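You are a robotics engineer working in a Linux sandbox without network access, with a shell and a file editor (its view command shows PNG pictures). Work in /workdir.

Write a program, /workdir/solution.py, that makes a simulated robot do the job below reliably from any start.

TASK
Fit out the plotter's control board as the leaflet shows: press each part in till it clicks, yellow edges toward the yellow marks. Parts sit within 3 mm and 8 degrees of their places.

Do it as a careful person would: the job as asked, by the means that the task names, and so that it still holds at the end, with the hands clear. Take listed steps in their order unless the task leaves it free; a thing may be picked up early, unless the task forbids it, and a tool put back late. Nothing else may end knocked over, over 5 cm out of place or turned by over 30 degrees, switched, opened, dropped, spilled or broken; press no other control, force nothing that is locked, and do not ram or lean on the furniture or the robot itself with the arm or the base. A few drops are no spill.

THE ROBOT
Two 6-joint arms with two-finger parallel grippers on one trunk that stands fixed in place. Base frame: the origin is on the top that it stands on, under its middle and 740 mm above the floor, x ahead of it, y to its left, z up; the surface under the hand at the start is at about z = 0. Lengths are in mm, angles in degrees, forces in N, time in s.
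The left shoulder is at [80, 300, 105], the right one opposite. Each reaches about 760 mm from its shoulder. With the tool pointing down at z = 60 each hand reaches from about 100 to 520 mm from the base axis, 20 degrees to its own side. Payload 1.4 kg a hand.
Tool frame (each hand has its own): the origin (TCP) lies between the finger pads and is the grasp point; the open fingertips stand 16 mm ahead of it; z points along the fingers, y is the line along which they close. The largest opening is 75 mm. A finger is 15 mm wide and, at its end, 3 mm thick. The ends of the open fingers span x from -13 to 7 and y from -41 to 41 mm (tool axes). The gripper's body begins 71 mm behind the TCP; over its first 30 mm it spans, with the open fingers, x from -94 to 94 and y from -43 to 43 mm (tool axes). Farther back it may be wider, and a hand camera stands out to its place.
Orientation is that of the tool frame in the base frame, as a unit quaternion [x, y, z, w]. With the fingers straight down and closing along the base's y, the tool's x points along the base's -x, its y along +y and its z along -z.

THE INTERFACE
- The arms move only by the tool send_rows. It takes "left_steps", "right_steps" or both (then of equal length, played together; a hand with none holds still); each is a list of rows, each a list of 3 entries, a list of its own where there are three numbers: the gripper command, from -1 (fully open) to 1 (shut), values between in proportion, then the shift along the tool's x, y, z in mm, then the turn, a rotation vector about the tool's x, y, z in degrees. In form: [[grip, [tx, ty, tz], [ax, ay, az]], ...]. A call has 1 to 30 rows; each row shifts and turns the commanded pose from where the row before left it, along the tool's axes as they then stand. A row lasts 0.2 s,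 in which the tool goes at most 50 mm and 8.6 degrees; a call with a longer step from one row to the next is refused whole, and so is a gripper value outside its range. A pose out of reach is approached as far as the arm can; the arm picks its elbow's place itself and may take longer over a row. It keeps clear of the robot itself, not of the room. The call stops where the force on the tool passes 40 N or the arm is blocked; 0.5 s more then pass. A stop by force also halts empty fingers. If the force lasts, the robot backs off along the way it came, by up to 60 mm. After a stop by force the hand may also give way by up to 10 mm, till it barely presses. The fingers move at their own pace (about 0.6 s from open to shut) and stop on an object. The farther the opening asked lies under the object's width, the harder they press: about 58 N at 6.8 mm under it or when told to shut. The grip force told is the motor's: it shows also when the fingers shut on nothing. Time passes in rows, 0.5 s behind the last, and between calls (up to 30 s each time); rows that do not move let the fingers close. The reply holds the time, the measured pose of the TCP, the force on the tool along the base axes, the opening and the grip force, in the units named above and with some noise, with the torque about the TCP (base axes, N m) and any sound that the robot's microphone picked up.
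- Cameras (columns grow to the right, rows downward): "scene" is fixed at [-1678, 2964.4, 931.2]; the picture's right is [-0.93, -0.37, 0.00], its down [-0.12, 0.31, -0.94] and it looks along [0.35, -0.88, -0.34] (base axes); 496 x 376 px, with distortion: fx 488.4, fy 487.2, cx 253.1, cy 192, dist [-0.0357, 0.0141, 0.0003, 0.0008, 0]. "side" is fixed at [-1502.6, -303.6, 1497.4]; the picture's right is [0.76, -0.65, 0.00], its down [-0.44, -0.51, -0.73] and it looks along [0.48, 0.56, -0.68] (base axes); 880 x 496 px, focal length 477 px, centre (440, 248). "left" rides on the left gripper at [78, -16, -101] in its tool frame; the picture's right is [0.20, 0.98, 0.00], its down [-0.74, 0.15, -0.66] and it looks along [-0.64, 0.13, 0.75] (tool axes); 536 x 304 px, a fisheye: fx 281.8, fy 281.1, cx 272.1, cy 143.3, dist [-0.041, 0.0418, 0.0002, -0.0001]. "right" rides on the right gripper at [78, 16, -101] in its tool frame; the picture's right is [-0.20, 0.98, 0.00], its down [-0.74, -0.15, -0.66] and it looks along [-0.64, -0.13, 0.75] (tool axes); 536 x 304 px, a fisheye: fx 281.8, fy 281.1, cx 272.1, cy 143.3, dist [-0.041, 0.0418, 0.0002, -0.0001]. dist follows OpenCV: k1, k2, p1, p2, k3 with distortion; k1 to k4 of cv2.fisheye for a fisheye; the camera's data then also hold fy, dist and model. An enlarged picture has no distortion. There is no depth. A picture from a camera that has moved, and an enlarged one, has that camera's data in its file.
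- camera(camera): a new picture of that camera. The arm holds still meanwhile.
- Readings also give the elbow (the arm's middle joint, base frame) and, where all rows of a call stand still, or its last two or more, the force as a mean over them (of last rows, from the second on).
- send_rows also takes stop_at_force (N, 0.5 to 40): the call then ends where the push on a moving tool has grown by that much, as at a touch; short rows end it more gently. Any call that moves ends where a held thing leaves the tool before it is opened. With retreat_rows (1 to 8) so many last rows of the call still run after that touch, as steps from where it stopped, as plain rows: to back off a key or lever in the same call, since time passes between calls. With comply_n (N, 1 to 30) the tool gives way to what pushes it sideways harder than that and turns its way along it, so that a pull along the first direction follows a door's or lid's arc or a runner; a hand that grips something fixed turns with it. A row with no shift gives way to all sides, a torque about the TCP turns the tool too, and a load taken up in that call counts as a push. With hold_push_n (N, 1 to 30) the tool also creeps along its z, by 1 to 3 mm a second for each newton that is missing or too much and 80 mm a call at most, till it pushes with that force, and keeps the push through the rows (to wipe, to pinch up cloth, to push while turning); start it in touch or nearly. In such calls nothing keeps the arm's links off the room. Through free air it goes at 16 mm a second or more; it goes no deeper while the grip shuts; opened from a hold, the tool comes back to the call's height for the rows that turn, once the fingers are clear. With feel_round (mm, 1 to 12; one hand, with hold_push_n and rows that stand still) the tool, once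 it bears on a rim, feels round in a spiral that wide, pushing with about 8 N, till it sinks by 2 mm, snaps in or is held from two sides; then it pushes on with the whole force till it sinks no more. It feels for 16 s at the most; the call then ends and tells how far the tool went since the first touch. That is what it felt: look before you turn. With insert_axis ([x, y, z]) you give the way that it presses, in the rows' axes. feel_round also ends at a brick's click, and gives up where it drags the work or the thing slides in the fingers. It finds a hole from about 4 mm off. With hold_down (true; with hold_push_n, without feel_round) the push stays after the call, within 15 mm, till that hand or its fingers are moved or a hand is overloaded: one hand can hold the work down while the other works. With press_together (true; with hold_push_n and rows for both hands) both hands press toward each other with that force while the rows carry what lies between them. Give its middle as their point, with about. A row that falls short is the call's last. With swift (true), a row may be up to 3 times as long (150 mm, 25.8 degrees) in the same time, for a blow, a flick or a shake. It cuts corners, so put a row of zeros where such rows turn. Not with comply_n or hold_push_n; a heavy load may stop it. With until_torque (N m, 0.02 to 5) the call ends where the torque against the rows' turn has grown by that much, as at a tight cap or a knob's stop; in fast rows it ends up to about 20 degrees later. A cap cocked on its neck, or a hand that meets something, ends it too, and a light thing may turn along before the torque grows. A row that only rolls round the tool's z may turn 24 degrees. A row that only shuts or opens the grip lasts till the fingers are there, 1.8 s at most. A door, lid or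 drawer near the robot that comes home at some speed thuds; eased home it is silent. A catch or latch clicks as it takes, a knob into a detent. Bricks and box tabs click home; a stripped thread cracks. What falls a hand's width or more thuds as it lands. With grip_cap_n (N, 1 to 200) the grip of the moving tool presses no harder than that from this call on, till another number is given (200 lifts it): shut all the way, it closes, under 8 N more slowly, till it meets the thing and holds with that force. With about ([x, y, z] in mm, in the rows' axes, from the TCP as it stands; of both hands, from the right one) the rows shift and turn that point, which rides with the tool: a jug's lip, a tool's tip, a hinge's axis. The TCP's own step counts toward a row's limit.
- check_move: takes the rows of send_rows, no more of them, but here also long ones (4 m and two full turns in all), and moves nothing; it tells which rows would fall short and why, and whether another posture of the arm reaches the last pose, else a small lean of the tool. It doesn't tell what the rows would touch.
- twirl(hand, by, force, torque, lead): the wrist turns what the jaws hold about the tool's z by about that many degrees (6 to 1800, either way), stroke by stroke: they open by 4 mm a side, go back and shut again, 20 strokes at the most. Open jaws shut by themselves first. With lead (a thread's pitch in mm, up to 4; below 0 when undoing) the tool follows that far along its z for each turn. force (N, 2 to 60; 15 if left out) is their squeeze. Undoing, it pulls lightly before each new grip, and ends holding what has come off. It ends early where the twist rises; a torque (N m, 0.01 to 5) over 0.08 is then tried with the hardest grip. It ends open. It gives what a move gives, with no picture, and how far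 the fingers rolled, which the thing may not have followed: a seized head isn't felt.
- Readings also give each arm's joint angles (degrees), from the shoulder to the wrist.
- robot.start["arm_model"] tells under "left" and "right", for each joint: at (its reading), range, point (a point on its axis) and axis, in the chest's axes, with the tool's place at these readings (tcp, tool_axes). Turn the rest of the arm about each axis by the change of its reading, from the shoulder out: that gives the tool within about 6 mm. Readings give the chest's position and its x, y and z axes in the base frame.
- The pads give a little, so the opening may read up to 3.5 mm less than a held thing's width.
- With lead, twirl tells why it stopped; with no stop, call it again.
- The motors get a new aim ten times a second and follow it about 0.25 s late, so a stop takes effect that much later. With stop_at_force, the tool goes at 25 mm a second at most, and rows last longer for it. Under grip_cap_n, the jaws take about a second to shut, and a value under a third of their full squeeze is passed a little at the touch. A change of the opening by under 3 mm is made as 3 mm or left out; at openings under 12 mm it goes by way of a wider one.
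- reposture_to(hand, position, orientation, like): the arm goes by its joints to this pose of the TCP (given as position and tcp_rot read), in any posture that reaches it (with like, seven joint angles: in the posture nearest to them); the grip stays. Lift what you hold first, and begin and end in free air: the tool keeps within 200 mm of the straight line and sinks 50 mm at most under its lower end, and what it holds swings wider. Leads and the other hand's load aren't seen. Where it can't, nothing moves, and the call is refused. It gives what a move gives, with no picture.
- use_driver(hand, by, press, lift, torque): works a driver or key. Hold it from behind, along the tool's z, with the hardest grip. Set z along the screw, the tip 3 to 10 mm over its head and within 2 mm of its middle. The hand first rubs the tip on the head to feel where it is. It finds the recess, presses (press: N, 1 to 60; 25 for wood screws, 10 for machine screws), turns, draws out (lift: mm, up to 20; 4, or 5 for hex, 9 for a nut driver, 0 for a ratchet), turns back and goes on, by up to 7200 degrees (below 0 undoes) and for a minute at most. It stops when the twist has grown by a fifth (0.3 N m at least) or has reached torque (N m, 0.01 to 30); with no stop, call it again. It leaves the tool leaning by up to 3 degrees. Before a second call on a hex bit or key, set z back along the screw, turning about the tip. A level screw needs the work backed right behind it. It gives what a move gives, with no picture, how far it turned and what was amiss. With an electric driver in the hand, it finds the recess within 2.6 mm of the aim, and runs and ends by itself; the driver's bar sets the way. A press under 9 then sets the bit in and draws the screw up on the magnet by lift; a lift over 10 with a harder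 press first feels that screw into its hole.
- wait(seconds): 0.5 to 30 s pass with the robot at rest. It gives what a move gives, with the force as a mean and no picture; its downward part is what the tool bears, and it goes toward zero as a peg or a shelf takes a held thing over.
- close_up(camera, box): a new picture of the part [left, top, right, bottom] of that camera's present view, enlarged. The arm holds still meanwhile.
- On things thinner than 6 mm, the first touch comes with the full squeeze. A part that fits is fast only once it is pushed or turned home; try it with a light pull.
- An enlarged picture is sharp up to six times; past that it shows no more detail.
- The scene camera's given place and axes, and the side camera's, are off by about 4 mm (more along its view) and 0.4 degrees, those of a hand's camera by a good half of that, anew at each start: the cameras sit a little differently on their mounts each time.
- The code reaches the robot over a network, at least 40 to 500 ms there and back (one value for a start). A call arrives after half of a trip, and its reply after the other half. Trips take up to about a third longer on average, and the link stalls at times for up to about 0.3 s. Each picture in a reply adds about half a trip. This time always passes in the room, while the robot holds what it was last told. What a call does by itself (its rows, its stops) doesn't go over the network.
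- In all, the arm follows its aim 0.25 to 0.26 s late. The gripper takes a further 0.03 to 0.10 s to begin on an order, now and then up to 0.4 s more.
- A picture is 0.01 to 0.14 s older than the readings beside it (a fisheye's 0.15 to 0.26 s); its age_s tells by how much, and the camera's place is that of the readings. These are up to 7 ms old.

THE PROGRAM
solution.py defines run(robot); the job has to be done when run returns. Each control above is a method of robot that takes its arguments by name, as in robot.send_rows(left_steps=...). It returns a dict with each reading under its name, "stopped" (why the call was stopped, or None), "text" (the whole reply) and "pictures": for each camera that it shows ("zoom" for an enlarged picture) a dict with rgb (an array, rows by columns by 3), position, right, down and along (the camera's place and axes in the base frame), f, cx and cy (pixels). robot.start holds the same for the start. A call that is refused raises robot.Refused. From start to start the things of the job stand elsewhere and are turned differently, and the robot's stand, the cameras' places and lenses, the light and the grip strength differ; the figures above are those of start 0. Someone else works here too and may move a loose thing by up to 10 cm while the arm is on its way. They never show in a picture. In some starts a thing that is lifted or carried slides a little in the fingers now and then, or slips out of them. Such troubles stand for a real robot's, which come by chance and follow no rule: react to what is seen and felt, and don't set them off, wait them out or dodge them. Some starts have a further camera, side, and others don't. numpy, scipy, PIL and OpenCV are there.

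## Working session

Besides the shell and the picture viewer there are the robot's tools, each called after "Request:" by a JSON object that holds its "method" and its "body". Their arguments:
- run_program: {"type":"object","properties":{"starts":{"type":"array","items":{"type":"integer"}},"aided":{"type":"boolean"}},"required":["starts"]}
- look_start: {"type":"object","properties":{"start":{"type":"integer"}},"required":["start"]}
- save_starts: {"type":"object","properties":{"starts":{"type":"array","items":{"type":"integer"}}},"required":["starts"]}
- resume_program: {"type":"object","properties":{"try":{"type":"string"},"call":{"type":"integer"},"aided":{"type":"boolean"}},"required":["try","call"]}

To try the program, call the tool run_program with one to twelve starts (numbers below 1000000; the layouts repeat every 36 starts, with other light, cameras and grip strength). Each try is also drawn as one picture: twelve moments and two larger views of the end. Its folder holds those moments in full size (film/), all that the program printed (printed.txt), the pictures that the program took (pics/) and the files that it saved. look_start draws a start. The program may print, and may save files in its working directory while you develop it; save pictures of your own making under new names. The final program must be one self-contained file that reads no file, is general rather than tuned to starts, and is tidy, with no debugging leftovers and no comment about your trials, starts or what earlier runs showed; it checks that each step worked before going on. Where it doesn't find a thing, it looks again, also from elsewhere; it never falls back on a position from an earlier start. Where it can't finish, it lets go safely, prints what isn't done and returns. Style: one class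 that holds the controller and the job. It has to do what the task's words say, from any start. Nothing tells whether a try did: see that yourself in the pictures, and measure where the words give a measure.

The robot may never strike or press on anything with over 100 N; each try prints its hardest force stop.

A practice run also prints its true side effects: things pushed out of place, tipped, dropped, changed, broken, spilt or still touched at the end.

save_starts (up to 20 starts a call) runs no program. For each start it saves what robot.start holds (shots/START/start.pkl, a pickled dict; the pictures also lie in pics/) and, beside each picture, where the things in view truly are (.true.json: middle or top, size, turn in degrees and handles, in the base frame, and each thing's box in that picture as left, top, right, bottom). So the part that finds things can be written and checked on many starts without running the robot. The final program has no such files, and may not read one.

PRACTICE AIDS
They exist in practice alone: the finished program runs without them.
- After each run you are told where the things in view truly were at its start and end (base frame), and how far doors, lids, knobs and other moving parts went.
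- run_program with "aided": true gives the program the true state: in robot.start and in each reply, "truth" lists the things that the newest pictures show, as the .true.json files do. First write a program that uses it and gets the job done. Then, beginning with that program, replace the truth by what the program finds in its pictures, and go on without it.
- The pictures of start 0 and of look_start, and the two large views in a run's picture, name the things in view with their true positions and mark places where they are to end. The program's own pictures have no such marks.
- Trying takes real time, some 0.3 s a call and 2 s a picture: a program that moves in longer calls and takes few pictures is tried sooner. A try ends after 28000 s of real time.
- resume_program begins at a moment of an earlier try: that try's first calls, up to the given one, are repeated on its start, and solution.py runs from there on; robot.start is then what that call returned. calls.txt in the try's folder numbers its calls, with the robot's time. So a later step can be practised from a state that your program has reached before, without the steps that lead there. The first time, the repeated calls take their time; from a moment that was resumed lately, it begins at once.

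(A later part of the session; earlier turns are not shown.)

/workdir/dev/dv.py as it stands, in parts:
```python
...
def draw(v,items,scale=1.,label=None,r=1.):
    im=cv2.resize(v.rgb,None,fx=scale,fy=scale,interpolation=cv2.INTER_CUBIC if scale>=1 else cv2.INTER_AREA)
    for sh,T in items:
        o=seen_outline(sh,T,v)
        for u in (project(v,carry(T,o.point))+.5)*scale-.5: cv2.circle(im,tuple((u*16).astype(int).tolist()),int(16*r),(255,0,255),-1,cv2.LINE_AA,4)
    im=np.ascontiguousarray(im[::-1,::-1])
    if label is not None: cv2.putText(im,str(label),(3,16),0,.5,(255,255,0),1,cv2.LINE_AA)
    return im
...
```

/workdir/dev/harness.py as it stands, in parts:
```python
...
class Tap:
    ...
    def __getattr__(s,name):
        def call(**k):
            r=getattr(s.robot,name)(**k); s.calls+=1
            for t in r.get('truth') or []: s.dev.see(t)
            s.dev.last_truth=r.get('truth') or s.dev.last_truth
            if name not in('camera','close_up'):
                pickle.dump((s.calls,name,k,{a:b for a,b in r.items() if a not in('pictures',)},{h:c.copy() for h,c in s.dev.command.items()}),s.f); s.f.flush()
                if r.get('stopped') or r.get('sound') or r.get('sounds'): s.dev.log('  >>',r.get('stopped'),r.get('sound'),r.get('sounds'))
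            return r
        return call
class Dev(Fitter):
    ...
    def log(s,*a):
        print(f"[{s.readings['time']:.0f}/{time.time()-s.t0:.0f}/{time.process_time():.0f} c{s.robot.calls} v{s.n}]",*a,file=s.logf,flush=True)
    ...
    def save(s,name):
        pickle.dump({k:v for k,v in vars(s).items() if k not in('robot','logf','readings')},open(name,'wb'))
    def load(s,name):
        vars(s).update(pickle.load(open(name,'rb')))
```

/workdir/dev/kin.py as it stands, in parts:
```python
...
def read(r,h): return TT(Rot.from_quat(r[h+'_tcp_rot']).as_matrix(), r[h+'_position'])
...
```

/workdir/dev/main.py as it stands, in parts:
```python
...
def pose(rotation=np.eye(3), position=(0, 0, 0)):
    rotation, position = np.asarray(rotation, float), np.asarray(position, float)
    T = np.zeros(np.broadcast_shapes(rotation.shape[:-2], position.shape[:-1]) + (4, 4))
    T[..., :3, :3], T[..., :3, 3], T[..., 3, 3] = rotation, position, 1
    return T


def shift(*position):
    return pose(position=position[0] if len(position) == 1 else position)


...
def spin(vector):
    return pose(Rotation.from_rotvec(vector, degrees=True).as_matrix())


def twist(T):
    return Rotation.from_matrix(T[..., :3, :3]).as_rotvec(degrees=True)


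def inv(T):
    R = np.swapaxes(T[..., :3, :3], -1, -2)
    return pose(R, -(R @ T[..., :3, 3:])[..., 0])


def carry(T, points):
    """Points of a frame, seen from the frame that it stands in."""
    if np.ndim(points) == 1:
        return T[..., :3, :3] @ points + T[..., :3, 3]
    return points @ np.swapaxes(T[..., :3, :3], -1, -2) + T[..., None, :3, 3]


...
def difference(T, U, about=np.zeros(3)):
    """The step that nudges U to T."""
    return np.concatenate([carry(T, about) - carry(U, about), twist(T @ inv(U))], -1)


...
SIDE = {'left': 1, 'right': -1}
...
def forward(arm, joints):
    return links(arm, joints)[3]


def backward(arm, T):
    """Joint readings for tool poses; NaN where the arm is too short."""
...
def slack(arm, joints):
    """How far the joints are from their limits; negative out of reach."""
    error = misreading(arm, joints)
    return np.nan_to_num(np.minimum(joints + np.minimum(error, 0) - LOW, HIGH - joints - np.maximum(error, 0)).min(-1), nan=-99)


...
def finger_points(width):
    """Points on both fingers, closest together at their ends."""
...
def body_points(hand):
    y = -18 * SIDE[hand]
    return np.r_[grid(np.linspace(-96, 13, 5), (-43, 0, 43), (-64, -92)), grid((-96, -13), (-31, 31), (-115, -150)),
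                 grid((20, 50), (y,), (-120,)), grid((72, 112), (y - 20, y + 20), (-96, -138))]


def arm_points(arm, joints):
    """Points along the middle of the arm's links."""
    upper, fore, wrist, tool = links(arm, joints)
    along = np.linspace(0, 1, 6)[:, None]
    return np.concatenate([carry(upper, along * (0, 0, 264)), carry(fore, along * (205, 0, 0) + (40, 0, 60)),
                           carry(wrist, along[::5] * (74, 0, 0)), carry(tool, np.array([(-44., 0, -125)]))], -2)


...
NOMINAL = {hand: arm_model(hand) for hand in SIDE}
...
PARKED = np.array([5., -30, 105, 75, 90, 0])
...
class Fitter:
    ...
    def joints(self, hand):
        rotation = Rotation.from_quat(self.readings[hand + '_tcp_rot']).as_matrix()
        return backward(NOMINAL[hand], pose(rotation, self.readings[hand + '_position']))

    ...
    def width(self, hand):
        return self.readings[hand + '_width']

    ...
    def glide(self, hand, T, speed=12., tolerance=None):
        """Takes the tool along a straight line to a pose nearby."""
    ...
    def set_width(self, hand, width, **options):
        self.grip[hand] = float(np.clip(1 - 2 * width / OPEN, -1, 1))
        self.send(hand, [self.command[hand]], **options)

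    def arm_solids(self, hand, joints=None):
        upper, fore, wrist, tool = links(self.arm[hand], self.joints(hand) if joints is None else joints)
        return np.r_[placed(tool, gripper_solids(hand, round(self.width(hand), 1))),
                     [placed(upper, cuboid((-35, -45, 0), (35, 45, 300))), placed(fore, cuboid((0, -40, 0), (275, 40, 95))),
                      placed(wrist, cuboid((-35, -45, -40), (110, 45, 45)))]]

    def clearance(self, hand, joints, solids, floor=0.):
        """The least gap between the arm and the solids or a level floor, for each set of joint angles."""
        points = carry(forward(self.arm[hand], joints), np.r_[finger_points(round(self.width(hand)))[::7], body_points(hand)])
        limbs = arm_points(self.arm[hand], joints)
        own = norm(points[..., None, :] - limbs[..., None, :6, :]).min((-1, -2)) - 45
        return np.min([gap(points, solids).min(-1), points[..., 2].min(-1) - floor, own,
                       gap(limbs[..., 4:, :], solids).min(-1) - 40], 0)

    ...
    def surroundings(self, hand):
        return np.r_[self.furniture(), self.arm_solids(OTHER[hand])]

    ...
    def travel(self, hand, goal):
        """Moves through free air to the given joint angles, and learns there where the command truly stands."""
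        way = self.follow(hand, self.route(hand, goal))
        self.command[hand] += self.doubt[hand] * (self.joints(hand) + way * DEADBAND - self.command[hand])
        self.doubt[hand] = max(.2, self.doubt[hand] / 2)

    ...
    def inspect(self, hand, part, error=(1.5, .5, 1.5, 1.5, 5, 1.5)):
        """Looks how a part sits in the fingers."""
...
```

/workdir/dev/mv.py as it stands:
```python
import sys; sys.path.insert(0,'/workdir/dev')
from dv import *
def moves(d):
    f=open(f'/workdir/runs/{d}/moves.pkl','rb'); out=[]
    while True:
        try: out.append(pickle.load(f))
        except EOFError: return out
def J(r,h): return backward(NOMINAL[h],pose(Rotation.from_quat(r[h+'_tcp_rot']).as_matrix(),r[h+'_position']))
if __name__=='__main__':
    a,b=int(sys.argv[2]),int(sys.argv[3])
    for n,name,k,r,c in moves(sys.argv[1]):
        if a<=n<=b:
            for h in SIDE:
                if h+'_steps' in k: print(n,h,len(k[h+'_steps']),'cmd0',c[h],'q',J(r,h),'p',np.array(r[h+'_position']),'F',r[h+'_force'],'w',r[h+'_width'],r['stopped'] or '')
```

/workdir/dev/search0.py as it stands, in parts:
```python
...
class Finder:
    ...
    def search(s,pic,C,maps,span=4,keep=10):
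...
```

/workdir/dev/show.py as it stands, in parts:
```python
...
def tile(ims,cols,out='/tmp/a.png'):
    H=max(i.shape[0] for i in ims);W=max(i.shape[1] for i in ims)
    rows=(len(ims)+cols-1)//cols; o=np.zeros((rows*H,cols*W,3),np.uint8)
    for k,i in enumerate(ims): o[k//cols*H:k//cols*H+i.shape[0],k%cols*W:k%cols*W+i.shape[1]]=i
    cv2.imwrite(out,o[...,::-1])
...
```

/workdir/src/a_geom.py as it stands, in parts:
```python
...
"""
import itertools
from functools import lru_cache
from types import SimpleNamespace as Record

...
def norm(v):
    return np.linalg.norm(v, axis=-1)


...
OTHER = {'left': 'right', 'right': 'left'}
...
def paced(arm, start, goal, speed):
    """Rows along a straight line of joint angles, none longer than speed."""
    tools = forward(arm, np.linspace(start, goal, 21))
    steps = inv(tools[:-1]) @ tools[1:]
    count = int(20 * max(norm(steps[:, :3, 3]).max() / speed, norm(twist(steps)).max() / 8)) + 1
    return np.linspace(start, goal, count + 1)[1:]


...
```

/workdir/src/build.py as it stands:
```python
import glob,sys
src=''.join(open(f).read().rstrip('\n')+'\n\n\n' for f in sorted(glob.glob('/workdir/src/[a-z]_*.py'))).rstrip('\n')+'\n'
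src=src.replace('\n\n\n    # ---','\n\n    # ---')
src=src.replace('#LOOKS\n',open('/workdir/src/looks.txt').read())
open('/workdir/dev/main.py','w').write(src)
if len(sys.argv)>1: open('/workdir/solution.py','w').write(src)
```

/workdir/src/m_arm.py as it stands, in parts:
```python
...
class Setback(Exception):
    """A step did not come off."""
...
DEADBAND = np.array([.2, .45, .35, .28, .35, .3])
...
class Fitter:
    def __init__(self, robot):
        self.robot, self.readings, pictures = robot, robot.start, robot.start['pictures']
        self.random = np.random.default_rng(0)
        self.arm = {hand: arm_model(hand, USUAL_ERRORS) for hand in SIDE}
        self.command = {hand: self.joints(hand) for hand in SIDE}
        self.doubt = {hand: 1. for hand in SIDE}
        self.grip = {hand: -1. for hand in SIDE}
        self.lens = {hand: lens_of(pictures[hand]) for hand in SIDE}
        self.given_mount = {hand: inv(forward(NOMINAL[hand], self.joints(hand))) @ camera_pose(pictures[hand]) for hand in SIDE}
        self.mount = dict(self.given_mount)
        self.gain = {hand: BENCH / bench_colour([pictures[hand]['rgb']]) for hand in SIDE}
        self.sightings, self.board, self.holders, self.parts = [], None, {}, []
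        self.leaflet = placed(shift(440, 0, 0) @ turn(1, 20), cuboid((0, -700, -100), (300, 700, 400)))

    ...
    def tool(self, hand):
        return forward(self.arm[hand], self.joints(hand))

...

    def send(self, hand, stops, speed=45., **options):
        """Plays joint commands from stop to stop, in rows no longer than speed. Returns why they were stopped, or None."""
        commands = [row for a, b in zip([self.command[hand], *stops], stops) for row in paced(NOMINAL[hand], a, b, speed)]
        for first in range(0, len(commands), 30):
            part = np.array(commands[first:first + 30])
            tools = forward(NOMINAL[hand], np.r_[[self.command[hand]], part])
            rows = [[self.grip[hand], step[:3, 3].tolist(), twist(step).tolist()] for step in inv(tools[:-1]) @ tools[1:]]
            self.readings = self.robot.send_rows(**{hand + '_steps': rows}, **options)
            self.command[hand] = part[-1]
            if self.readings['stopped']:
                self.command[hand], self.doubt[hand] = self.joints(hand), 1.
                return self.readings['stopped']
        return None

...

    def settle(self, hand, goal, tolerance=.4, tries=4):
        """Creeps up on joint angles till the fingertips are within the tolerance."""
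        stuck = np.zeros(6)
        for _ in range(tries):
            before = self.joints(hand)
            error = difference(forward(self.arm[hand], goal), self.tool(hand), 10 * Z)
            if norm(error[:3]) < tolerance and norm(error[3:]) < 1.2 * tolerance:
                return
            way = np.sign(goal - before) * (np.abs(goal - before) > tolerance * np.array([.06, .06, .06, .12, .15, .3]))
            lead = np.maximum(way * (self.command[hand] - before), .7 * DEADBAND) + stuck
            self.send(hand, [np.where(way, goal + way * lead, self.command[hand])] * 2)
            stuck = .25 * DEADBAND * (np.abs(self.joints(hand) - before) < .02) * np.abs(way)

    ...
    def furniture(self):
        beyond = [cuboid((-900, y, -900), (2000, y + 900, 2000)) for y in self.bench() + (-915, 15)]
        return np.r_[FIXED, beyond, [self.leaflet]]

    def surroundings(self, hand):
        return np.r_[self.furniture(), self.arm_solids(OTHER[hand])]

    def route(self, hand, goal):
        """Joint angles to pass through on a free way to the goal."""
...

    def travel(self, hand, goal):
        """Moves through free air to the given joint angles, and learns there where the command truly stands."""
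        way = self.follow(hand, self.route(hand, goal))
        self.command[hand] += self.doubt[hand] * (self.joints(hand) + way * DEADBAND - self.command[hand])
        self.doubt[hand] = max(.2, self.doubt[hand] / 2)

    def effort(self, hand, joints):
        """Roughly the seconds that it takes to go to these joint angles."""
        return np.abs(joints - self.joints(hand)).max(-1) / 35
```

```bash
cd /workdir; cat > /tmp/t.py <<'E'
import sys; sys.path.insert(0,'/workdir/dev')
from mv import *
st=pickle.load(open('/workdir/runs/020_start5/start.pkl','rb'))
f=Fitter(Record(start=st)); f.arm=NOMINAL
for n,name,k,r,c in moves('020_start5'):
    if n==9:
        f.readings=r; T=forward(NOMINAL['left'],c['left'])
        S=f.arm_solids('right')
        for i,(g,t,a) in enumerate(k['left_steps']):
            T=T@pose(spin(a)[:3,:3],t); j=backward(NOMINAL['left'],T)
            P=carry(T,body_points('left')); L=arm_points(NOMINAL['left'],j)
            G=np.array([gap(P,[s]) for s in S]); a,b=np.unravel_index(G.argmin(),G.shape)
            print(i+1,'%.0f'%f.clearance('left',j,S),a,body_points('left')[b],'%.0f'%G.min(),gap(L,S).min(), gap(L,FIXED).min())
E
python3 /tmp/t.py
```

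```text
1 68 4 [ -96.  -31. -150.] 232 265.5798 -35.21884
2 71 4 [ -96.  -31. -150.] 212 246.30824 -34.668335
3 76 4 [ -96.  -31. -150.] 193 226.83307 -34.144684
4 83 4 [ -96.  -31. -150.] 175 207.27492 -33.648743
5 88 4 [ -96.  -31. -150.] 158 187.76138 -33.181427
6 94 4 [ -96.  -31. -150.] 142 168.42577 -32.74353
7 103 4 [ -96.   31. -150.] 123 149.40556 -32.335815
8 91 4 [ -96.   31. -150.] 101 130.84123 -31.959015
9 73 4 [ -96.   31. -150.] 81 112.87459 -31.6138
10 56 4 [ -96.   31. -150.] 63 95.64728 -31.30075
11 47 4 [ -96.   31. -150.] 47 87.293106 -31.020386
12 32 4 [ -96.   31. -150.] 32 80.84241 -30.773254
13 26 0 [-96.  43. -64.] 39 66.61833 -30.559753
14 14 0 [-68.75  43.   -64.  ] 39 53.688034 -30.38028
15 23 4 [ -13.   31. -150.] 32 63.37761 -30.235107
16 23 4 [ -13.   31. -150.] 32 63.37761 -30.235107
```

```bash
cd /workdir; cp solution.py dev/exp_insert.py; cat > solution.py <<'E'
import sys; sys.path.insert(0,'/workdir/dev')
from harness import *
import re
def run(robot):
    f=Dev(robot); f.arm=dict(NOMINAL); rng=np.random.default_rng(int(abs(robot.start['left_position'][0])*10)); out=[]
    for h in SIDE: f.travel(h,PARKED)
    for k in range(3):
        j=f.command['left']+(0 if k<2 else 2); T=forward(NOMINAL['left'],j); t0=f.readings['time']
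        f.readings=f.robot.reposture_to(hand='left',position=T[:3,3].tolist(),orientation=Rotation.from_matrix(T[:3,:3]).as_quat().tolist(),like=np.insert(j,2,0).tolist())
        f.command['left']=j; f.log('reposture',f.joints('left')-j,f.readings['time']-t0)
    for h in SIDE: f.set_width(h,22)
    for n in range(8):
        while True:
            T=pose(Rotation.random(random_state=rng).as_matrix(),(rng.uniform(230,350),rng.uniform(-60,60),rng.uniform(150,250)))
            j=backward(NOMINAL['right'],T)
            if slack(NOMINAL['right'],j)>5 and T[1,2]>.3 and f.clearance('right',j,f.surroundings('right'),60)>45: break
        try: f.travel('right',j)
        except Setback: continue
        R=forward(NOMINAL['right'],f.command['right']); got=0
        for m in range(20000):
            U=pose(Rotation.random(random_state=rng).as_matrix(),R[:3,3])
            if U[:3,2]@R[:3,2]>.5: continue
            U=shift(10*R[:3,2])@U
            way=np.array([U@shift(0,0,-d) for d in np.linspace(150,10,29)]); js=backward(NOMINAL['left'],way)
            if slack(NOMINAL['left'],js).min()<3 or f.clearance('left',js[0],f.surroundings('left'),20)<25: continue
            tools=np.r_[[forward(NOMINAL['left'],f.command['left'])],way]
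            rows=[[f.grip['left'],s[:3,3].tolist(),twist(s).tolist()] for s in inv(tools[:-1])@tools[1:]]
            r=robot.check_move(left_steps=rows)
            out.append((f.command['right'].copy(),f.joints('right'),js,r['text'])); got+=1
            if got==25: break
    pickle.dump(out,open('probe.pkl','wb'))
E
```

```text
(no output)
```

Request:
{"method": "run_program", "body": {"starts": [4,8], "aided": true}}

```text
start 4: the program ran to its end; ended at 59 s after 215 calls; force stops 0; side effects: none; picture: runs/021_start4/film.png
truly, at the start (base frame, mm): stepper driver module middle [505.0, 343.0, 13.0], turned 175.0 degrees; stepper driver module middle [232.0, 411.0, 12.0], turned -67.0 degrees; stepper driver module middle [406.0, 450.0, 13.0], turned 31.0 degrees; purple fuse middle [275.0, 546.0, 7.0], turned -80.0 degrees; relay middle [508.0, 182.0, 8.0], turned 128.0 degrees; motor plug middle [446.0, 121.0, 7.0], turned -108.0 degrees; motor plug middle [509.0, 22.0, 7.0], turned 54.0 degrees; motor plug middle [460.0, 34.0, 7.0], turned 170.0 degrees; power plug middle [495.0, 110.0, 6.0], turned 151.0 degrees; menu knob middle [455.0, 234.0, 9.0], turned -16.0 degrees; parts holder middle [255.0, 467.0, 8.0], turned -108.0 degrees; leaflet middle [664.0, 245.0, 133.0], turned -90.0 degrees; parts holder middle [315.0, -40.0, 8.0], turned -90.0 degrees
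truly, at the end (base frame, mm): controller module middle [91.0, 616.0, 9.0], turned -74.0 degrees; display module middle [171.0, 197.0, 8.0], turned -78.0 degrees; stepper driver module middle [505.0, 343.0, 13.0], turned 175.0 degrees; stepper driver module middle [232.0, 411.0, 12.0], turned -67.0 degrees; stepper driver module middle [406.0, 450.0, 13.0], turned 31.0 degrees; purple fuse middle [275.0, 546.0, 7.0], turned -80.0 degrees; relay middle [508.0, 182.0, 8.0], turned 128.0 degrees; motor plug middle [446.0, 121.0, 7.0], turned -108.0 degrees; motor plug middle [509.0, 22.0, 7.0], turned 54.0 degrees; motor plug middle [460.0, 34.0, 7.0], turned 170.0 degrees; power plug middle [495.0, 110.0, 6.0], turned 151.0 degrees; menu knob middle [455.0, 234.0, 9.0], turned -16.0 degrees; parts holder middle [315.0, -40.0, 8.0], turned -90.0 degrees; parts holder middle [255.0, 467.0, 8.0], turned -108.0 degrees; leaflet middle [664.0, 245.0, 133.0], turned -90.0 degrees

start 8: the program ran to its end; ended at 64 s after 215 calls; force stops 0; side effects: none; picture: runs/021_start8/film.png
truly, at the start (base frame, mm): controller module middle [399.0, 101.0, 9.0], turned 105.0 degrees; display module middle [454.0, -125.0, 8.0], turned -50.0 degrees; stepper driver module middle [419.0, -43.0, 13.0], turned 76.0 degrees; stepper driver module middle [415.0, 229.0, 13.0], turned -40.0 degrees; stepper driver module middle [334.0, 441.0, 13.0], turned 123.0 degrees; purple fuse middle [373.0, 178.0, 2.0], turned -13.0 degrees; relay middle [386.0, -164.0, 8.0], turned 19.0 degrees; motor plug middle [346.0, 42.0, 21.0], turned 27.0 degrees; motor plug middle [398.0, -262.0, 7.0], turned 114.0 degrees; motor plug middle [307.0, 69.0, 21.0], turned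 -85.0 degrees; power plug middle [356.0, -87.0, 11.0], turned 68.0 degrees; menu knob middle [230.0, -366.0, 9.0], turned 15.0 degrees; parts holder middle [265.0, 300.0, 8.0], turned -90.0 degrees; parts holder middle [265.0, -240.0, 8.0], turned -90.0 degrees; leaflet middle [611.0, 98.0, 133.0], turned -91.0 degrees
truly, at the end (base frame, mm): controller module middle [399.0, 101.0, 9.0], turned 105.0 degrees; display module middle [454.0, -125.0, 8.0], turned -50.0 degrees; stepper driver module middle [419.0, -43.0, 13.0], turned 76.0 degrees; stepper driver module middle [415.0, 229.0, 13.0], turned -40.0 degrees; stepper driver module middle [334.0, 441.0, 13.0], turned 123.0 degrees; purple fuse middle [373.0, 178.0, 2.0], turned -13.0 degrees; relay middle [386.0, -164.0, 8.0], turned 19.0 degrees; motor plug middle [346.0, 42.0, 21.0], turned 27.0 degrees; motor plug middle [398.0, -262.0, 7.0], turned 114.0 degrees; motor plug middle [307.0, 69.0, 21.0], turned -85.0 degrees; power plug middle [356.0, -87.0, 11.0], turned 68.0 degrees; menu knob middle [230.0, -366.0, 9.0], turned 15.0 degrees; parts holder middle [265.0, 300.0, 8.0], turned -90.0 degrees; leaflet middle [611.0, 98.0, 133.0], turned -91.0 degrees; parts holder middle [265.0, -240.0, 8.0], turned -90.0 degrees
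```

```bash
cd /workdir; cat runs/021_start*/log.txt; python3 - <<'E'
import pickle
o=pickle.load(open('/workdir/runs/021_start4/probe.pkl','rb'))
print(len(o))
for x in o[:12]: print(x[3][:400].replace('\n','|'))
E
```

```text
[5/2/1 c3 v0] reposture [-0.15  0.25 -0.29  0.21 -0.18 -0.05] 0.8000000000000003
[6/3/1 c4 v0] reposture [-0.14  0.23 -0.29  0.22 -0.18 -0.05] 0.8999999999999995
[6/3/1 c5 v0] reposture [-0.15 -0.17 -0.43 -0.27 -0.22 -0.17] 0.8000000000000007
[5/3/0 c3 v0] reposture [-0.08  0.2  -0.17  0.23  0.01  0.19] 0.8000000000000003
[6/3/1 c4 v0] reposture [-0.04  0.2  -0.17  0.23  0.03  0.23] 0.7999999999999998
[6/4/1 c5 v0] reposture [-0.02 -0.31 -0.26 -0.45 -0.15 -0.2 ] 0.9000000000000004
200
left hand would fall short: row 1 (row 1: joint 4 at its end (1 is at the shoulder); short by 97.0 mm and 35.0 degrees; another posture of the arm reaches the last pose)
every row is in reach
every row is in reach
every row is in reach
every row is in reach
every row is in reach
left hand would fall short: row 1 (row 1: joint 4 at its end (1 is at the shoulder); short by 118.0 mm and 41.0 degrees; another posture of the arm reaches the last pose)
every row is in reach
every row is in reach
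every row is in reach
every row is in reach
every row is in reach
```

```bash
cd /workdir; cat > /tmp/t.py <<'E'
import sys; sys.path.insert(0,'/workdir/dev')
from mv import *
import re
st=pickle.load(open('/workdir/runs/021_start4/start.pkl','rb'))
f=Fitter(Record(start=st)); f.arm=NOMINAL; f.readings=dict(st,left_width=22,right_width=22)
free=[];hit=[]
for d in ('021_start4','021_start8'):
  for c,jr,js,text in pickle.load(open(f'/workdir/runs/{d}/probe.pkl','rb')):
    S=f.arm_solids('right',jr); R=forward(NOMINAL['right'],jr)
    m=re.search(r'row (\d+): (.*?);',text)
    if m and int(m[1])==1: continue
    n=int(m[1])-2 if m else 28
    T=forward(NOMINAL['left'],js[n]); P=carry(T,body_points('left')); F=carry(T,finger_points(22)); L=arm_points(NOMINAL['left'],js[n])
    row=(150-5*n,np.degrees(np.arccos(T[:3,2]@R[:3,2])),gap(P,S[8:]).min(),gap(P,S[:8]).min(),gap(F,S[8:]).min(),gap(F,S[:8]).min(),gap(L,S).min()-40)
    if m: print(m[2][:34],np.array(row).round(0),body_points('left')[gap(P,S[8:]).argmin()],np.argmin([gap(P,[s]).min() for s in S[8:]]))
    else: free.append(row)
free=np.array(free); print(len(free)); print(np.percentile(free,[0,2,5,10,25,50],axis=0).round(0))
E
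python3 /tmp/t.py
```

```text
the arm would meet the other arm [40. 62. -8. 14. 22.  1. 54.] [112.   2. -96.] 6
the arm would meet the other arm [ 15.  62. -15.  -4. -17. -10.  -1.] [-96.  43. -64.] 1
the arm would meet the other arm [ 15.  69. -14.  -6. -17.  -8. -20.] [-96.  43. -64.] 1
the arm would meet the other arm [120.  65.  45.  35.  17.  19.  46.] [-14.25 -43.   -64.  ] 0
378
[[ 10.  62. -18.  -7. -16. -10. -21.]
 [ 10.  65. -13.  -5. -14. -10. -12.]
 [ 10.  70. -12.  -3. -13.  -9.  -5.]
 [ 10.  74.  -7.  -2. -11.  -7.   4.]
 [ 10.  83.   5.   6.   5.  -4.  29.]
 [ 10.  98.  23.  17.  34.  -3.  51.]]
```

```bash
cd /workdir; python3 - <<'E'
s=open('src/m_arm.py').read()
s=s.replace("        self.doubt = {hand: 1. for hand in SIDE}\n","        self.unsure = set(SIDE)\n")
a=s.index("    def send(");b=s.index("    def settle(")
s=s[:a]+'''    def anchor(self, hand):
        """Sets the command to where the arm stands, since rows are counted from it."""
        joints = self.joints(hand)
        T = forward(NOMINAL[hand], joints)
        self.command[hand] = joints
        with suppress(self.robot.Refused):
            self.readings = self.robot.reposture_to(hand=hand, position=T[:3, 3].tolist(), like=np.insert(joints, 2, 0).tolist(),
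                                                    orientation=Rotation.from_matrix(T[:3, :3]).as_quat().tolist())
            self.unsure.discard(hand)

    def rows(self, hand, commands):
        tools = forward(NOMINAL[hand], np.r_[[self.command[hand]], commands])
        return {hand + '_steps': [[self.grip[hand], step[:3, 3].tolist(), twist(step).tolist()]
                                  for step in inv(tools[:-1]) @ tools[1:]]}

    def send(self, hand, stops, speed=45., **options):
        """Plays joint commands from stop to stop, in rows no longer than speed. Tells whether they all ran."""
        commands = np.concatenate([paced(NOMINAL[hand], a, b, speed) for a, b in zip([self.command[hand], *stops], stops)])
        for part in np.split(commands, range(30, len(commands), 30)):
            rows = self.rows(hand, part)
            near_other = norm(forward(self.arm[hand], part)[:, :3, 3] - self.tool(OTHER[hand])[:3, 3]).min() < 350
            if near_other and len(part) > 4 and 'would meet' in self.robot.check_move(**rows)['text']:
                return False
            self.readings = self.robot.send_rows(**rows, **options)
            self.command[hand] = part[-1]
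            if self.readings['stopped'] or 'out of reach' in self.readings['text']:
                self.command[hand] = self.joints(hand)
                self.unsure.add(hand)
                return False
        return True

    def follow(self, hand, stops, speed=45.):
        """Goes through the given joint angles, with the command ahead by what friction takes."""
        stops = stops + DEADBAND * np.clip(np.diff([self.joints(hand), *stops], axis=0) / .15, -1, 1)
        if not self.send(hand, [*stops, stops[-1]], speed):
            raise Setback('the arm was stopped on its way')

'''+s[b:]
a=s.index("    def travel(");b=s.index("    def effort(")
s=s[:a]+'''    def travel(self, hand, goal):
        """Moves through free air to the given joint angles."""
        if hand in self.unsure:
            self.anchor(hand)
        self.follow(hand, self.route(hand, goal))

'''+s[b:]
s=s.replace("return np.r_[self.furniture(), self.arm_solids(OTHER[hand])]","return np.r_[self.furniture(), self.arm_solids(OTHER[hand]) - (0, 0, 0, 25)]")
open('src/m_arm.py','w').write(s)
s=open('src/a_geom.py').read()
s=s.replace("import itertools\n","import itertools\nfrom contextlib import suppress\n")
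open('src/a_geom.py','w').write(s)
s=open('dev/harness.py').read()
s=s.replace("if name not in('camera','close_up'):","if name=='check_move':\n                if 'short' in r['text']: s.dev.log('  check:',r['text'][:150])\n            elif name not in('camera','close_up'):")
s=s.replace("                if r.get('stopped') or r.get('sound') or r.get('sounds'): s.dev.log('  >>',r.get('stopped'),r.get('sound'),r.get('sounds'))\n",
"                odd=[l for l in r['text'].split('\\n') if not l.startswith(('time','left_','right_','chest','stops so far','left joints allow','right joints allow'))]\n                if odd: s.dev.log('  >>',' | '.join(odd)[:250])\n")
open('dev/harness.py','w').write(s)
E
python3 src/build.py; sed -i 's/if st: break/if not st: break/; s/f.log(z,difference(f.tool(h)@part.held,board.T@seat),.*/f.log(z,difference(f.tool(h)@part.held,board.T@seat),"F",f.readings[h+"_force"])/' dev/exp_insert.py; cp dev/exp_insert.py solution.py
```

```text
(no output)
```

Request:
{"method": "run_program", "body": {"starts": [3,5], "aided": true}}

```text
start 3: the program ran to its end; ended at 197 s after 157 calls; force stops 0; side effects: none; picture: runs/022_start3/film.png
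truly, at the start (base frame, mm): controller module middle [293.0, 189.0, 9.0], turned 95.0 degrees; display module middle [349.0, -134.0, 8.0], turned -106.0 degrees; stepper driver module middle [344.0, 160.0, 11.0], turned 89.0 degrees; stepper driver module middle [437.0, 378.0, 13.0], turned 147.0 degrees; relay middle [398.0, -153.0, 8.0], turned 11.0 degrees; motor plug middle [413.0, -331.0, 7.0], turned 6.0 degrees; motor plug middle [307.0, -62.0, 21.0], turned 27.0 degrees; motor plug middle [462.0, -158.0, 7.0], turned 176.0 degrees; power plug middle [445.0, 37.0, 6.0], turned -70.0 degrees; menu knob middle [462.0, 129.0, 9.0], turned 111.0 degrees; parts holder middle [315.0, 300.0, 8.0], turned -90.0 degrees; parts holder middle [315.0, -240.0, 8.0], turned -90.0 degrees; leaflet middle [638.0, 63.0, 133.0], turned -95.0 degrees
truly, at the end (base frame, mm): controller module middle [281.0, 98.0, 36.0], turned -91.0 degrees; display module middle [285.0, 18.0, 32.0], turned -90.0 degrees; stepper driver module middle [344.0, 160.0, 11.0], turned 89.0 degrees; stepper driver module middle [230.0, 181.0, 13.0], turned -49.0 degrees; stepper driver module middle [437.0, 378.0, 13.0], turned 147.0 degrees; relay middle [398.0, -153.0, 8.0], turned 11.0 degrees; motor plug middle [413.0, -331.0, 7.0], turned 6.0 degrees; motor plug middle [307.0, -62.0, 21.0], turned 27.0 degrees; motor plug middle [462.0, -158.0, 7.0], turned 176.0 degrees; power plug middle [445.0, 37.0, 6.0], turned -70.0 degrees; menu knob middle [462.0, 129.0, 9.0], turned 111.0 degrees; parts holder middle [315.0, 300.0, 8.0], turned -90.0 degrees; parts holder middle [315.0, -240.0, 8.0], turned -90.0 degrees

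start 5: the program ran to its end; ended at 91 s after 50 calls; force stops 0; side effects: none; picture: runs/022_start5/film.png
truly, at the start (base frame, mm): controller module middle [395.0, 66.0, 19.0], turned 166.0 degrees; display module middle [188.0, -157.0, 8.0], turned 156.0 degrees; stepper driver module middle [454.0, -83.0, 13.0], turned 42.0 degrees; stepper driver module middle [488.0, -67.0, 13.0], turned -80.0 degrees; purple fuse middle [487.0, -93.0, 2.0], turned 160.0 degrees; relay middle [426.0, -236.0, 8.0], turned -165.0 degrees; motor plug middle [348.0, -316.0, 7.0], turned -133.0 degrees; motor plug middle [353.0, -168.0, 21.0], turned -120.0 degrees; motor plug middle [310.0, -592.0, 7.0], turned 154.0 degrees; power plug middle [496.0, -265.0, 6.0], turned 42.0 degrees; menu knob middle [491.0, -413.0, 9.0], turned 157.0 degrees; parts holder middle [315.0, -440.0, 8.0], turned -90.0 degrees; parts holder middle [377.0, 128.0, 8.0], turned -61.0 degrees; leaflet middle [638.0, -139.0, 133.0], turned -85.0 degrees
truly, at the end (base frame, mm): controller module middle [395.0, 66.0, 19.0], turned 166.0 degrees; display module middle [188.0, -157.0, 8.0], turned 156.0 degrees; stepper driver module middle [454.0, -83.0, 13.0], turned 42.0 degrees; stepper driver module middle [136.0, -8.0, 13.0], turned -40.0 degrees; stepper driver module middle [488.0, -67.0, 13.0], turned -80.0 degrees; purple fuse middle [487.0, -93.0, 2.0], turned 160.0 degrees; relay middle [426.0, -236.0, 8.0], turned -165.0 degrees; motor plug middle [348.0, -316.0, 7.0], turned -133.0 degrees; motor plug middle [353.0, -168.0, 21.0], turned -120.0 degrees; motor plug middle [310.0, -592.0, 7.0], turned 154.0 degrees; power plug middle [496.0, -265.0,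 6.0], turned 42.0 degrees; menu knob middle [491.0, -413.0, 9.0], turned 157.0 degrees; parts holder middle [315.0, -440.0, 8.0], turned -90.0 degrees; parts holder middle [377.0, 128.0, 8.0], turned -61.0 degrees; leaflet middle [638.0, -139.0, 133.0], turned -85.0 degrees
```

```bash
cd /workdir; grep -v 'board left\|board right' runs/022_start3/log.txt | cut -c1-260;  grep -v 'board left\|board right' runs/022_start5/log.txt | cut -c1-260
```

```text
[60/42/8 c39 v12] left [-0.08 -0.14 -0.07  0.43  0.21 -2.44  0.06  0.16  0.45  5.99  1.2  -2.29  0.36 -0.89]
[60/42/8 c39 v12] right [ 0.01 -0.73 -0.81 -1.94 -0.53  5.16  0.07  0.21  0.54 -5.99 -1.2  -0.05 -0.62 -0.4 ]
[62/45/9 c41 v13] controller fit 0.76 [291.91 192.76  10.85] [293. 189.   9.] up [-0.   -0.01  1.  ] low 1.9
[66/48/9 c43 v14] controller fit 0.34 [291.91 192.76  10.85] [293. 189.   9.] up [-0.   -0.01  1.  ] low 1.9
[66/48/10 c43 v14] grasp 10.988507507333862 96 11.5 [-0.97  0.   -0.26  5.34  0.    1.    0.    0.    0.26  0.   -0.97 29.05]
[82/57/10 c55 v16] width 10.6 59.3
[82/58/10 c56 v17] inspect 0.49 [ 0.  0.  0.  0. -0.  0.] vs plan [-0.49  0.02  0.22  0.15  0.02 -0.15]
[94/66/11 c63 v18] board 0.84 [-0.84  1.13  0.9   0.29 -0.11  0.07] err [ 0.81 -0.31 18.41 -0.1   0.13 -0.12]
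[100/71/11 c69 v19] board 0.87 [-0.36 -1.04 -0.6   0.03  0.04 -0.16] err [-0.24  1.17  9.35  0.02  0.06  0.2 ]
[104/74/11 c73 v20] board 0.86 [-0.24 -0.1  -0.21  0.01  0.   -0.02] err [ 0.21 -0.04  9.26  0.19 -0.07 -0.04]
[104/75/11 c74 v21] inspect 0.76 [ 2.92 -0.39  0.66 -0.57 -0.2  -0.21]
[111/80/11 c80 v21] 6.5 [ 0.3   2.81  9.46  0.45 -0.04  0.27] F [0.6, 0.0, 3.0]
[112/80/11 c81 v21] 5 [ 0.3   2.62  9.36  0.45 -0.04  0.27] F [0.0, -0.3, 5.1]
[113/81/11 c82 v21] 3.5 [ 0.4   2.62  9.26  0.45 -0.04  0.27] F [0.6, -0.5, 5.3]
[114/82/11 c83 v21] 2 [ 0.25  2.29  9.15  0.38 -0.11  0.18] F [1.4, -2.1, 5.7]
[116/83/11 c84 v21] 0.5 [ 0.41  2.32  9.06  0.45 -0.04  0.27] F [0.8, -3.5, 6.8]
[117/84/11 c85 v21] -1 [ 0.88  2.06  8.83  0.29 -0.2   0.25] F [1.6, -3.8, 7.4]
[118/85/11 c86 v21] -3 [ 1.02  1.93  8.62  0.22 -0.28  0.24] F [0.8, -4.1, 9.0]
[120/86/11 c87 v21] -6 [ 0.93  1.84  8.29 -0.02 -0.68  0.1 ] F [0.4, -3.4, 10.2]
[121/87/11 c88 v21] -9 [ 1.08  1.81  7.88 -0.1  -0.76  0.09] F [0.7, -3.3, 11.6]
[122/87/11 c89 v21] -13 [ 1.08  1.9   7.62  0.07 -0.91 -0.02] F [0.9, -4.4, 13.5]
[123/88/11 c90 v21] -17 [ 1.22  2.15  7.24  0.16 -1.13 -0.21] F [0.4, -4.6, 17.1]
[124/89/11 c91 v21] -22 [ 0.96  2.15  6.81 -0.08 -1.21 -0.22] F [0.7, -5.4, 17.7]
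[124/89/11 c91 v21] ['stopped', 'text', 'time', 'left_position', 'left_tcp_rot', 'left_force', 'left_mean force', 'left_ft_torque', 'left_width', 'left_gripper_force', 'left_joint angles', 'left_elbow', 'right_position', 'right_tcp_rot', 'right_force', 'right_
[126/91/11 c93 v22] inspect 0.67 [ 0.15 -0.05 -0.24 -0.23 -0.52  0.21]
[129/94/11 c96 v23] after 0.80 [-1.12  3.32  9.38 -0.76 -1.66 -0.49]
[129/95/11 c97 v24] [{'name': 'controller module', 'centre': [281.0, 98.0, 36.0], 'size': [44.0, 18.0, 18.0], 'yaw': -91.0, 'tilt': 0, 'foot_top_z': [27.0, 45.0]}]
[135/100/13 c100 v25] display fit 0.79 [ 349.06 -130.19    8.57] [ 349. -134.    8.] up [ 0. -0.  1.] low 0.3
[140/103/13 c102 v26] display fit 0.85 [ 350.15 -130.23    8.88] [ 349. -134.    8.] up [ 0. -0.  1.] low 0.6
[140/104/14 c102 v26] grasp 12.430531908410785 68 35.650001525878906 [ 0.   -1.    0.    0.   -1.   -0.   -0.   -3.17  0.   -0.   -1.   27.  ]
[151/111/14 c111 v28] width 34.9 58.8
[151/112/14 c112 v29] inspect 0.76 [-0.54  0.24 -0.46 -0.16  0.27 -0.1 ] vs plan [-0.31  0.23 -0.71 -0.19  0.25 -0.08]
[159/120/15 c120 v30] board 0.73 [-0.29 -0.47 -0.39  0.18  0.07 -0.14] err [ 0.31 -0.05 20.41 -0.26 -0.04  0.33]
[163/124/15 c124 v31] board 0.72 [ 0.26 -0.58  0.11 -0.    0.03 -0.05] err [-0.42  0.53  8.94 -0.14 -0.06 -0.19]
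[168/129/15 c130 v32] board 0.72 [ 0.66 -0.46 -0.34 -0.03 -0.04 -0.02] err [ 0.14  0.52  9.21  0.01 -0.01 -0.17]
[168/131/15 c131 v33] inspect 0.77 [ 0.15  0.11 -0.33 -0.44 -0.29 -0.18]
[176/136/15 c137 v33] 6.5 [1.23 0.32 8.36 0.31 0.03 0.02] F [1.7, 1.6, 1.5]
[177/137/15 c138 v33] 5 [1.01 0.62 8.25 0.31 0.03 0.13] F [1.2, 1.7, 1.3]
[178/138/15 c139 v33] 3.5 [ 1.17  0.66  7.39  0.43 -0.08  0.13] F [1.4, 3.8, 1.9]
[179/139/15 c140 v33] 2 [ 1.18  0.65  7.2   0.43 -0.08  0.02] F [3.1, 2.9, 3.5]
[180/140/15 c141 v33] 0.5 [ 1.18  0.85  6.69  0.43 -0.08  0.02] F [2.9, 3.8, 2.8]
[182/141/15 c142 v33] -1 [ 1.18  0.89  6.42  0.54 -0.07  0.02] F [4.2, 3.2, 4.5]
[183/142/15 c143 v33] -3 [ 0.98  0.79  6.22  0.54 -0.07  0.02] F [3.3, 4.3, 5.9]
[184/143/15 c144 v33] -6 [ 0.92  0.78  6.09  0.78 -0.18  0.02] F [3.5, 3.9, 6.0]
[186/145/15 c145 v33] -9 [ 0.87  0.68  5.81  0.78 -0.29  0.02] F [3.6, 3.8, 7.6]
[187/146/15 c146 v33] -13 [ 0.9   0.72  5.59  1.12 -0.39  0.14] F [3.5, 3.3, 9.1]
[188/147/15 c147 v33] -17 [ 0.63  1.04  4.43  1.7  -0.48  0.27] F [1.6, 1.7, 9.0]
[189/148/15 c148 v33] -22 [ 0.43  1.24  3.73  1.7  -0.48  0.27] F [3.4, 3.0, 11.3]
[189/148/15 c148 v33] ['stopped', 'text', 'time', 'left_position', 'left_tcp_rot', 'left_force', 'left_mean force', 'left_ft_torque', 'left_width', 'left_gripper_force', 'left_joint angles', 'left_elbow', 'right_position', 'right_tcp_rot', 'right_force', 'righ
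[190/150/15 c150 v34] inspect 0.77 [ 0.    0.02 -0.02 -0.18 -0.14 -0.03]
[194/152/15 c154 v35] after 0.81 [ 1.11  0.71  4.65  1.56 -0.87  0.08]
[194/153/15 c155 v36] [{'name': 'display module', 'centre': [285.0, 18.0, 32.0], 'size': [38.0, 29.0, 16.0], 'yaw': -90.0, 'tilt': 2, 'foot_top_z': [24.0, 41.0]}]
[63/42/8 c36 v12] left [ 0.15 -0.04 -1.48  2.19  0.31 -1.35  0.07  0.29  0.39  9.13  0.4  -2.67  0.54 -0.58]
[63/42/8 c36 v12] right [ 0.2   0.21 -0.07 -2.18  0.21 -1.66  0.02  0.01  0.46 -9.13 -0.4  -2.54 -0.23 -0.7 ]
[66/46/10 c38 v13] controller fit 0.67 [396.19  70.98  19.96] [395.  66.  19.] up [0.03 0.04 1.  ] low 10.4
[71/49/10 c41 v14] controller fit 0.29 [396.19  70.98  19.96] [395.  66.  19.] up [0.03 0.04 1.  ] low 10.4
[71/50/10 c41 v14] grasp inf 0 43.349998474121094 [ 0.    1.    0.   -0.07  0.    0.    1.   -7.75  1.    0.    0.    5.85]
[81/56/12 c45 v15] display fit 0.84 [ 186.46 -155.8     8.41] [ 188. -157.    8.] up [0.01 0.   1.  ] low 0.1
[87/60/12 c48 v16] display fit 0.62 [ 186.95 -156.27    9.47] [ 188. -157.    8.] up [0.01 0.   1.  ] low 1.1
[87/60/13 c48 v16] grasp inf 0 38.0 [  0.     1.     0.     0.     0.     0.     1.   -14.55   1.     0.     0.     5.26]
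```

```bash
cd /workdir; cat > dev/sv.py <<'E'
import sys; sys.path.insert(0,'/workdir/dev')
from dv import *
d,cols,scale=sys.argv[1],int(sys.argv[2]),float(sys.argv[3])
ims=[]
for i in sys.argv[4:]:
    v=load(f'/workdir/runs/{d}/view{int(i):03d}.pkl')
    ims.append(draw(v,[(SH(k),T) for k,T in getattr(v,'fits',[])] if not os.environ.get('RAW') else [],scale,f'{i} {v.hand} {v.tag}',.7) if 0 else draw(v,[],scale,f'{i} {v.hand} {v.tag}'))
tile(ims,cols)
E
cat dev/show.py | head -30; python3 dev/sv.py 022_start3 4 .7 14 15 16 17 21 22 23 24 29 33 34 35
```

```text
import sys,pickle,cv2,numpy as np
def load(f): return pickle.load(open(f,'rb'))
def tile(ims,cols,out='/tmp/a.png'):
    H=max(i.shape[0] for i in ims);W=max(i.shape[1] for i in ims)
    rows=(len(ims)+cols-1)//cols; o=np.zeros((rows*H,cols*W,3),np.uint8)
    for k,i in enumerate(ims): o[k//cols*H:k//cols*H+i.shape[0],k%cols*W:k%cols*W+i.shape[1]]=i
    cv2.imwrite(out,o[...,::-1])
if __name__=='__main__':
    d=sys.argv[1]; cols=int(sys.argv[2])
    tile([load(f'{d}/shot{int(i):03d}.pkl')['rgb'][::-1,::-1] for i in sys.argv[3:]],cols)
```

View /tmp/a.png

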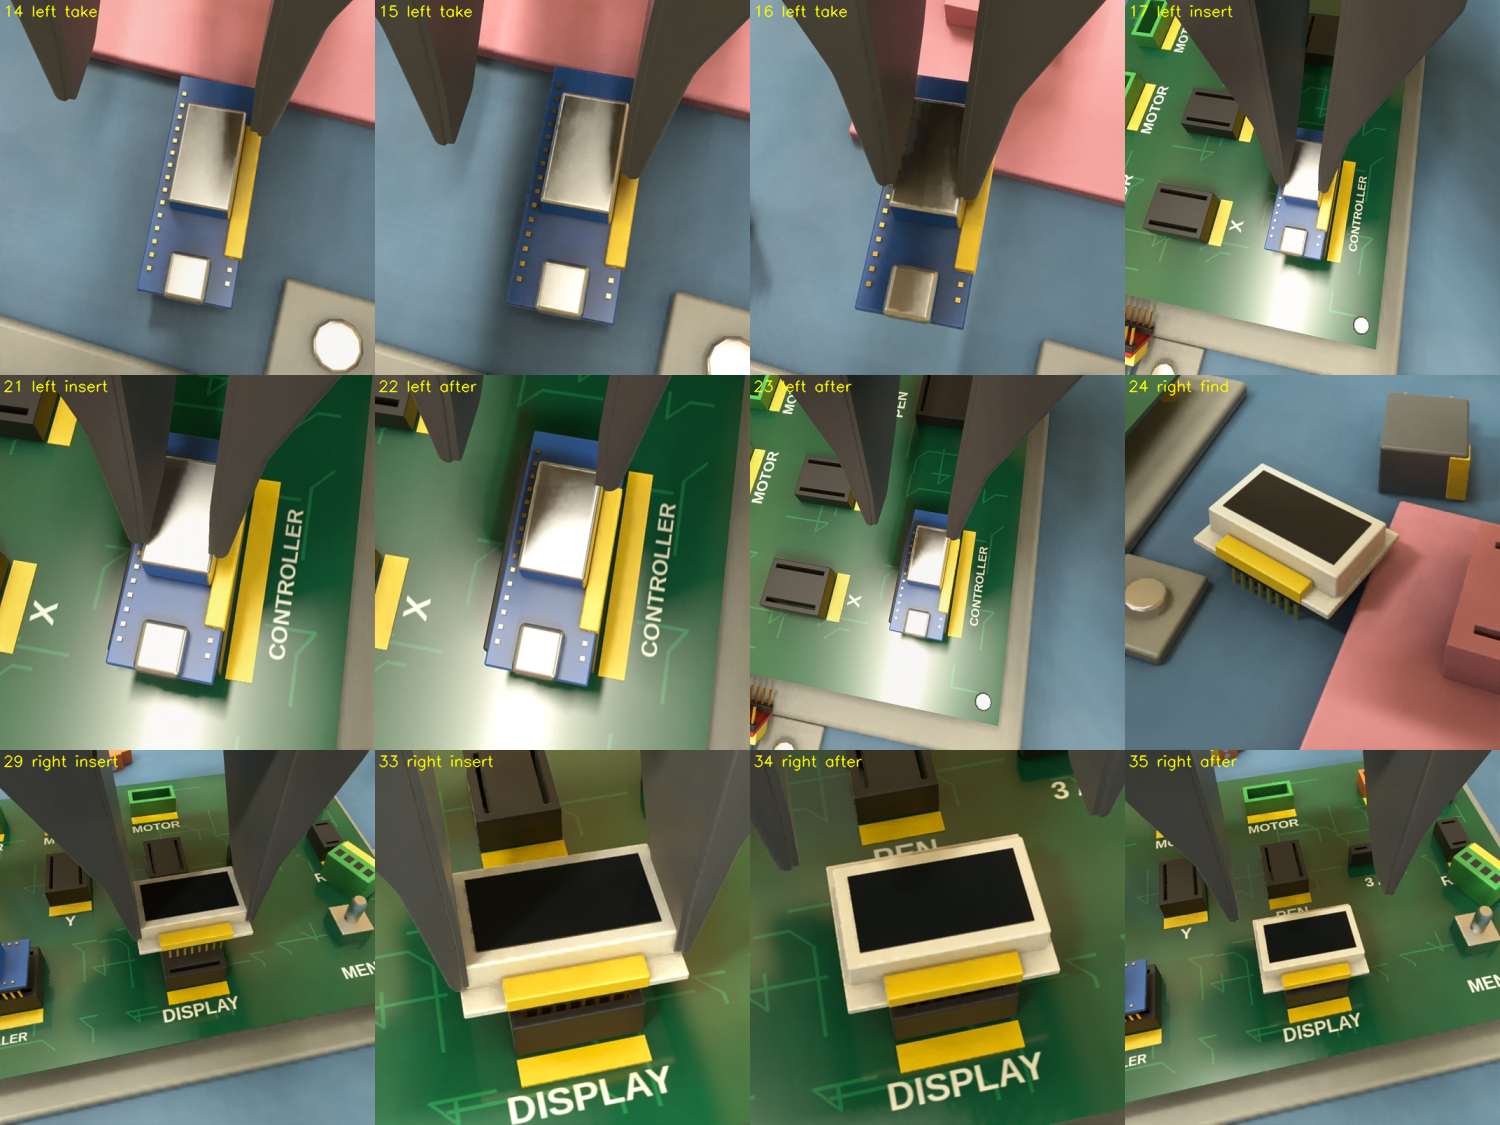

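```bash
cd /workdir; python3 - <<'E'
s=open('dev/exp_insert.py').read()
a=s.index("        goal=board.T@seat@inv(part.held)"); b=s.index("        old=part.held; r=f.inspect(h,part); f.log('inspect %.2f'%r.fit,difference(part.held,old,part.shape.centre))\n        f.set_width")
s=s[:a]+'''        goal=board.T@seat@inv(part.held)
        def state(w): f.log(w,difference(f.tool(h)@part.held,board.T@seat),"F",f.readings[h+"_force"],f.width(h))
        for push in (12,20,30):
            if push==12: f.glide(h,shift(0,0,11)@goal,12,.3); state('above')
            axis=(-f.tool(h)[2,:3]).tolist()
            f.readings=f.robot.send_rows(**{h+'_steps':[[1.,[0,0,0],[0,0,0]]]*5},hold_push_n=push,insert_axis=axis,feel_round=3); state('felt %d'%push)
            f.command[h]=f.joints(h)
        f.readings=f.robot.wait(seconds=.5); state('rest')
'''+s[b:]
s=s.replace("f.glide(h,shift(0,0,HOVER)@f.tool(h)); f.tag='after'","f.glide(h,shift(0,0,HOVER)@f.tool(h)); f.tag='after'; f.log('cmd-q',f.command[h]-f.joints(h)); f.anchor(h)")
s=s.replace("        k=cost.argmin();","        f.save(kind+'.pkl'); k=cost.argmin();").replace("for height in (20,9,9):","for height in (20,12):")
open('dev/exp_insert.py','w').write(s)
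E
cp dev/exp_insert.py solution.py
```

```text
(no output)
```

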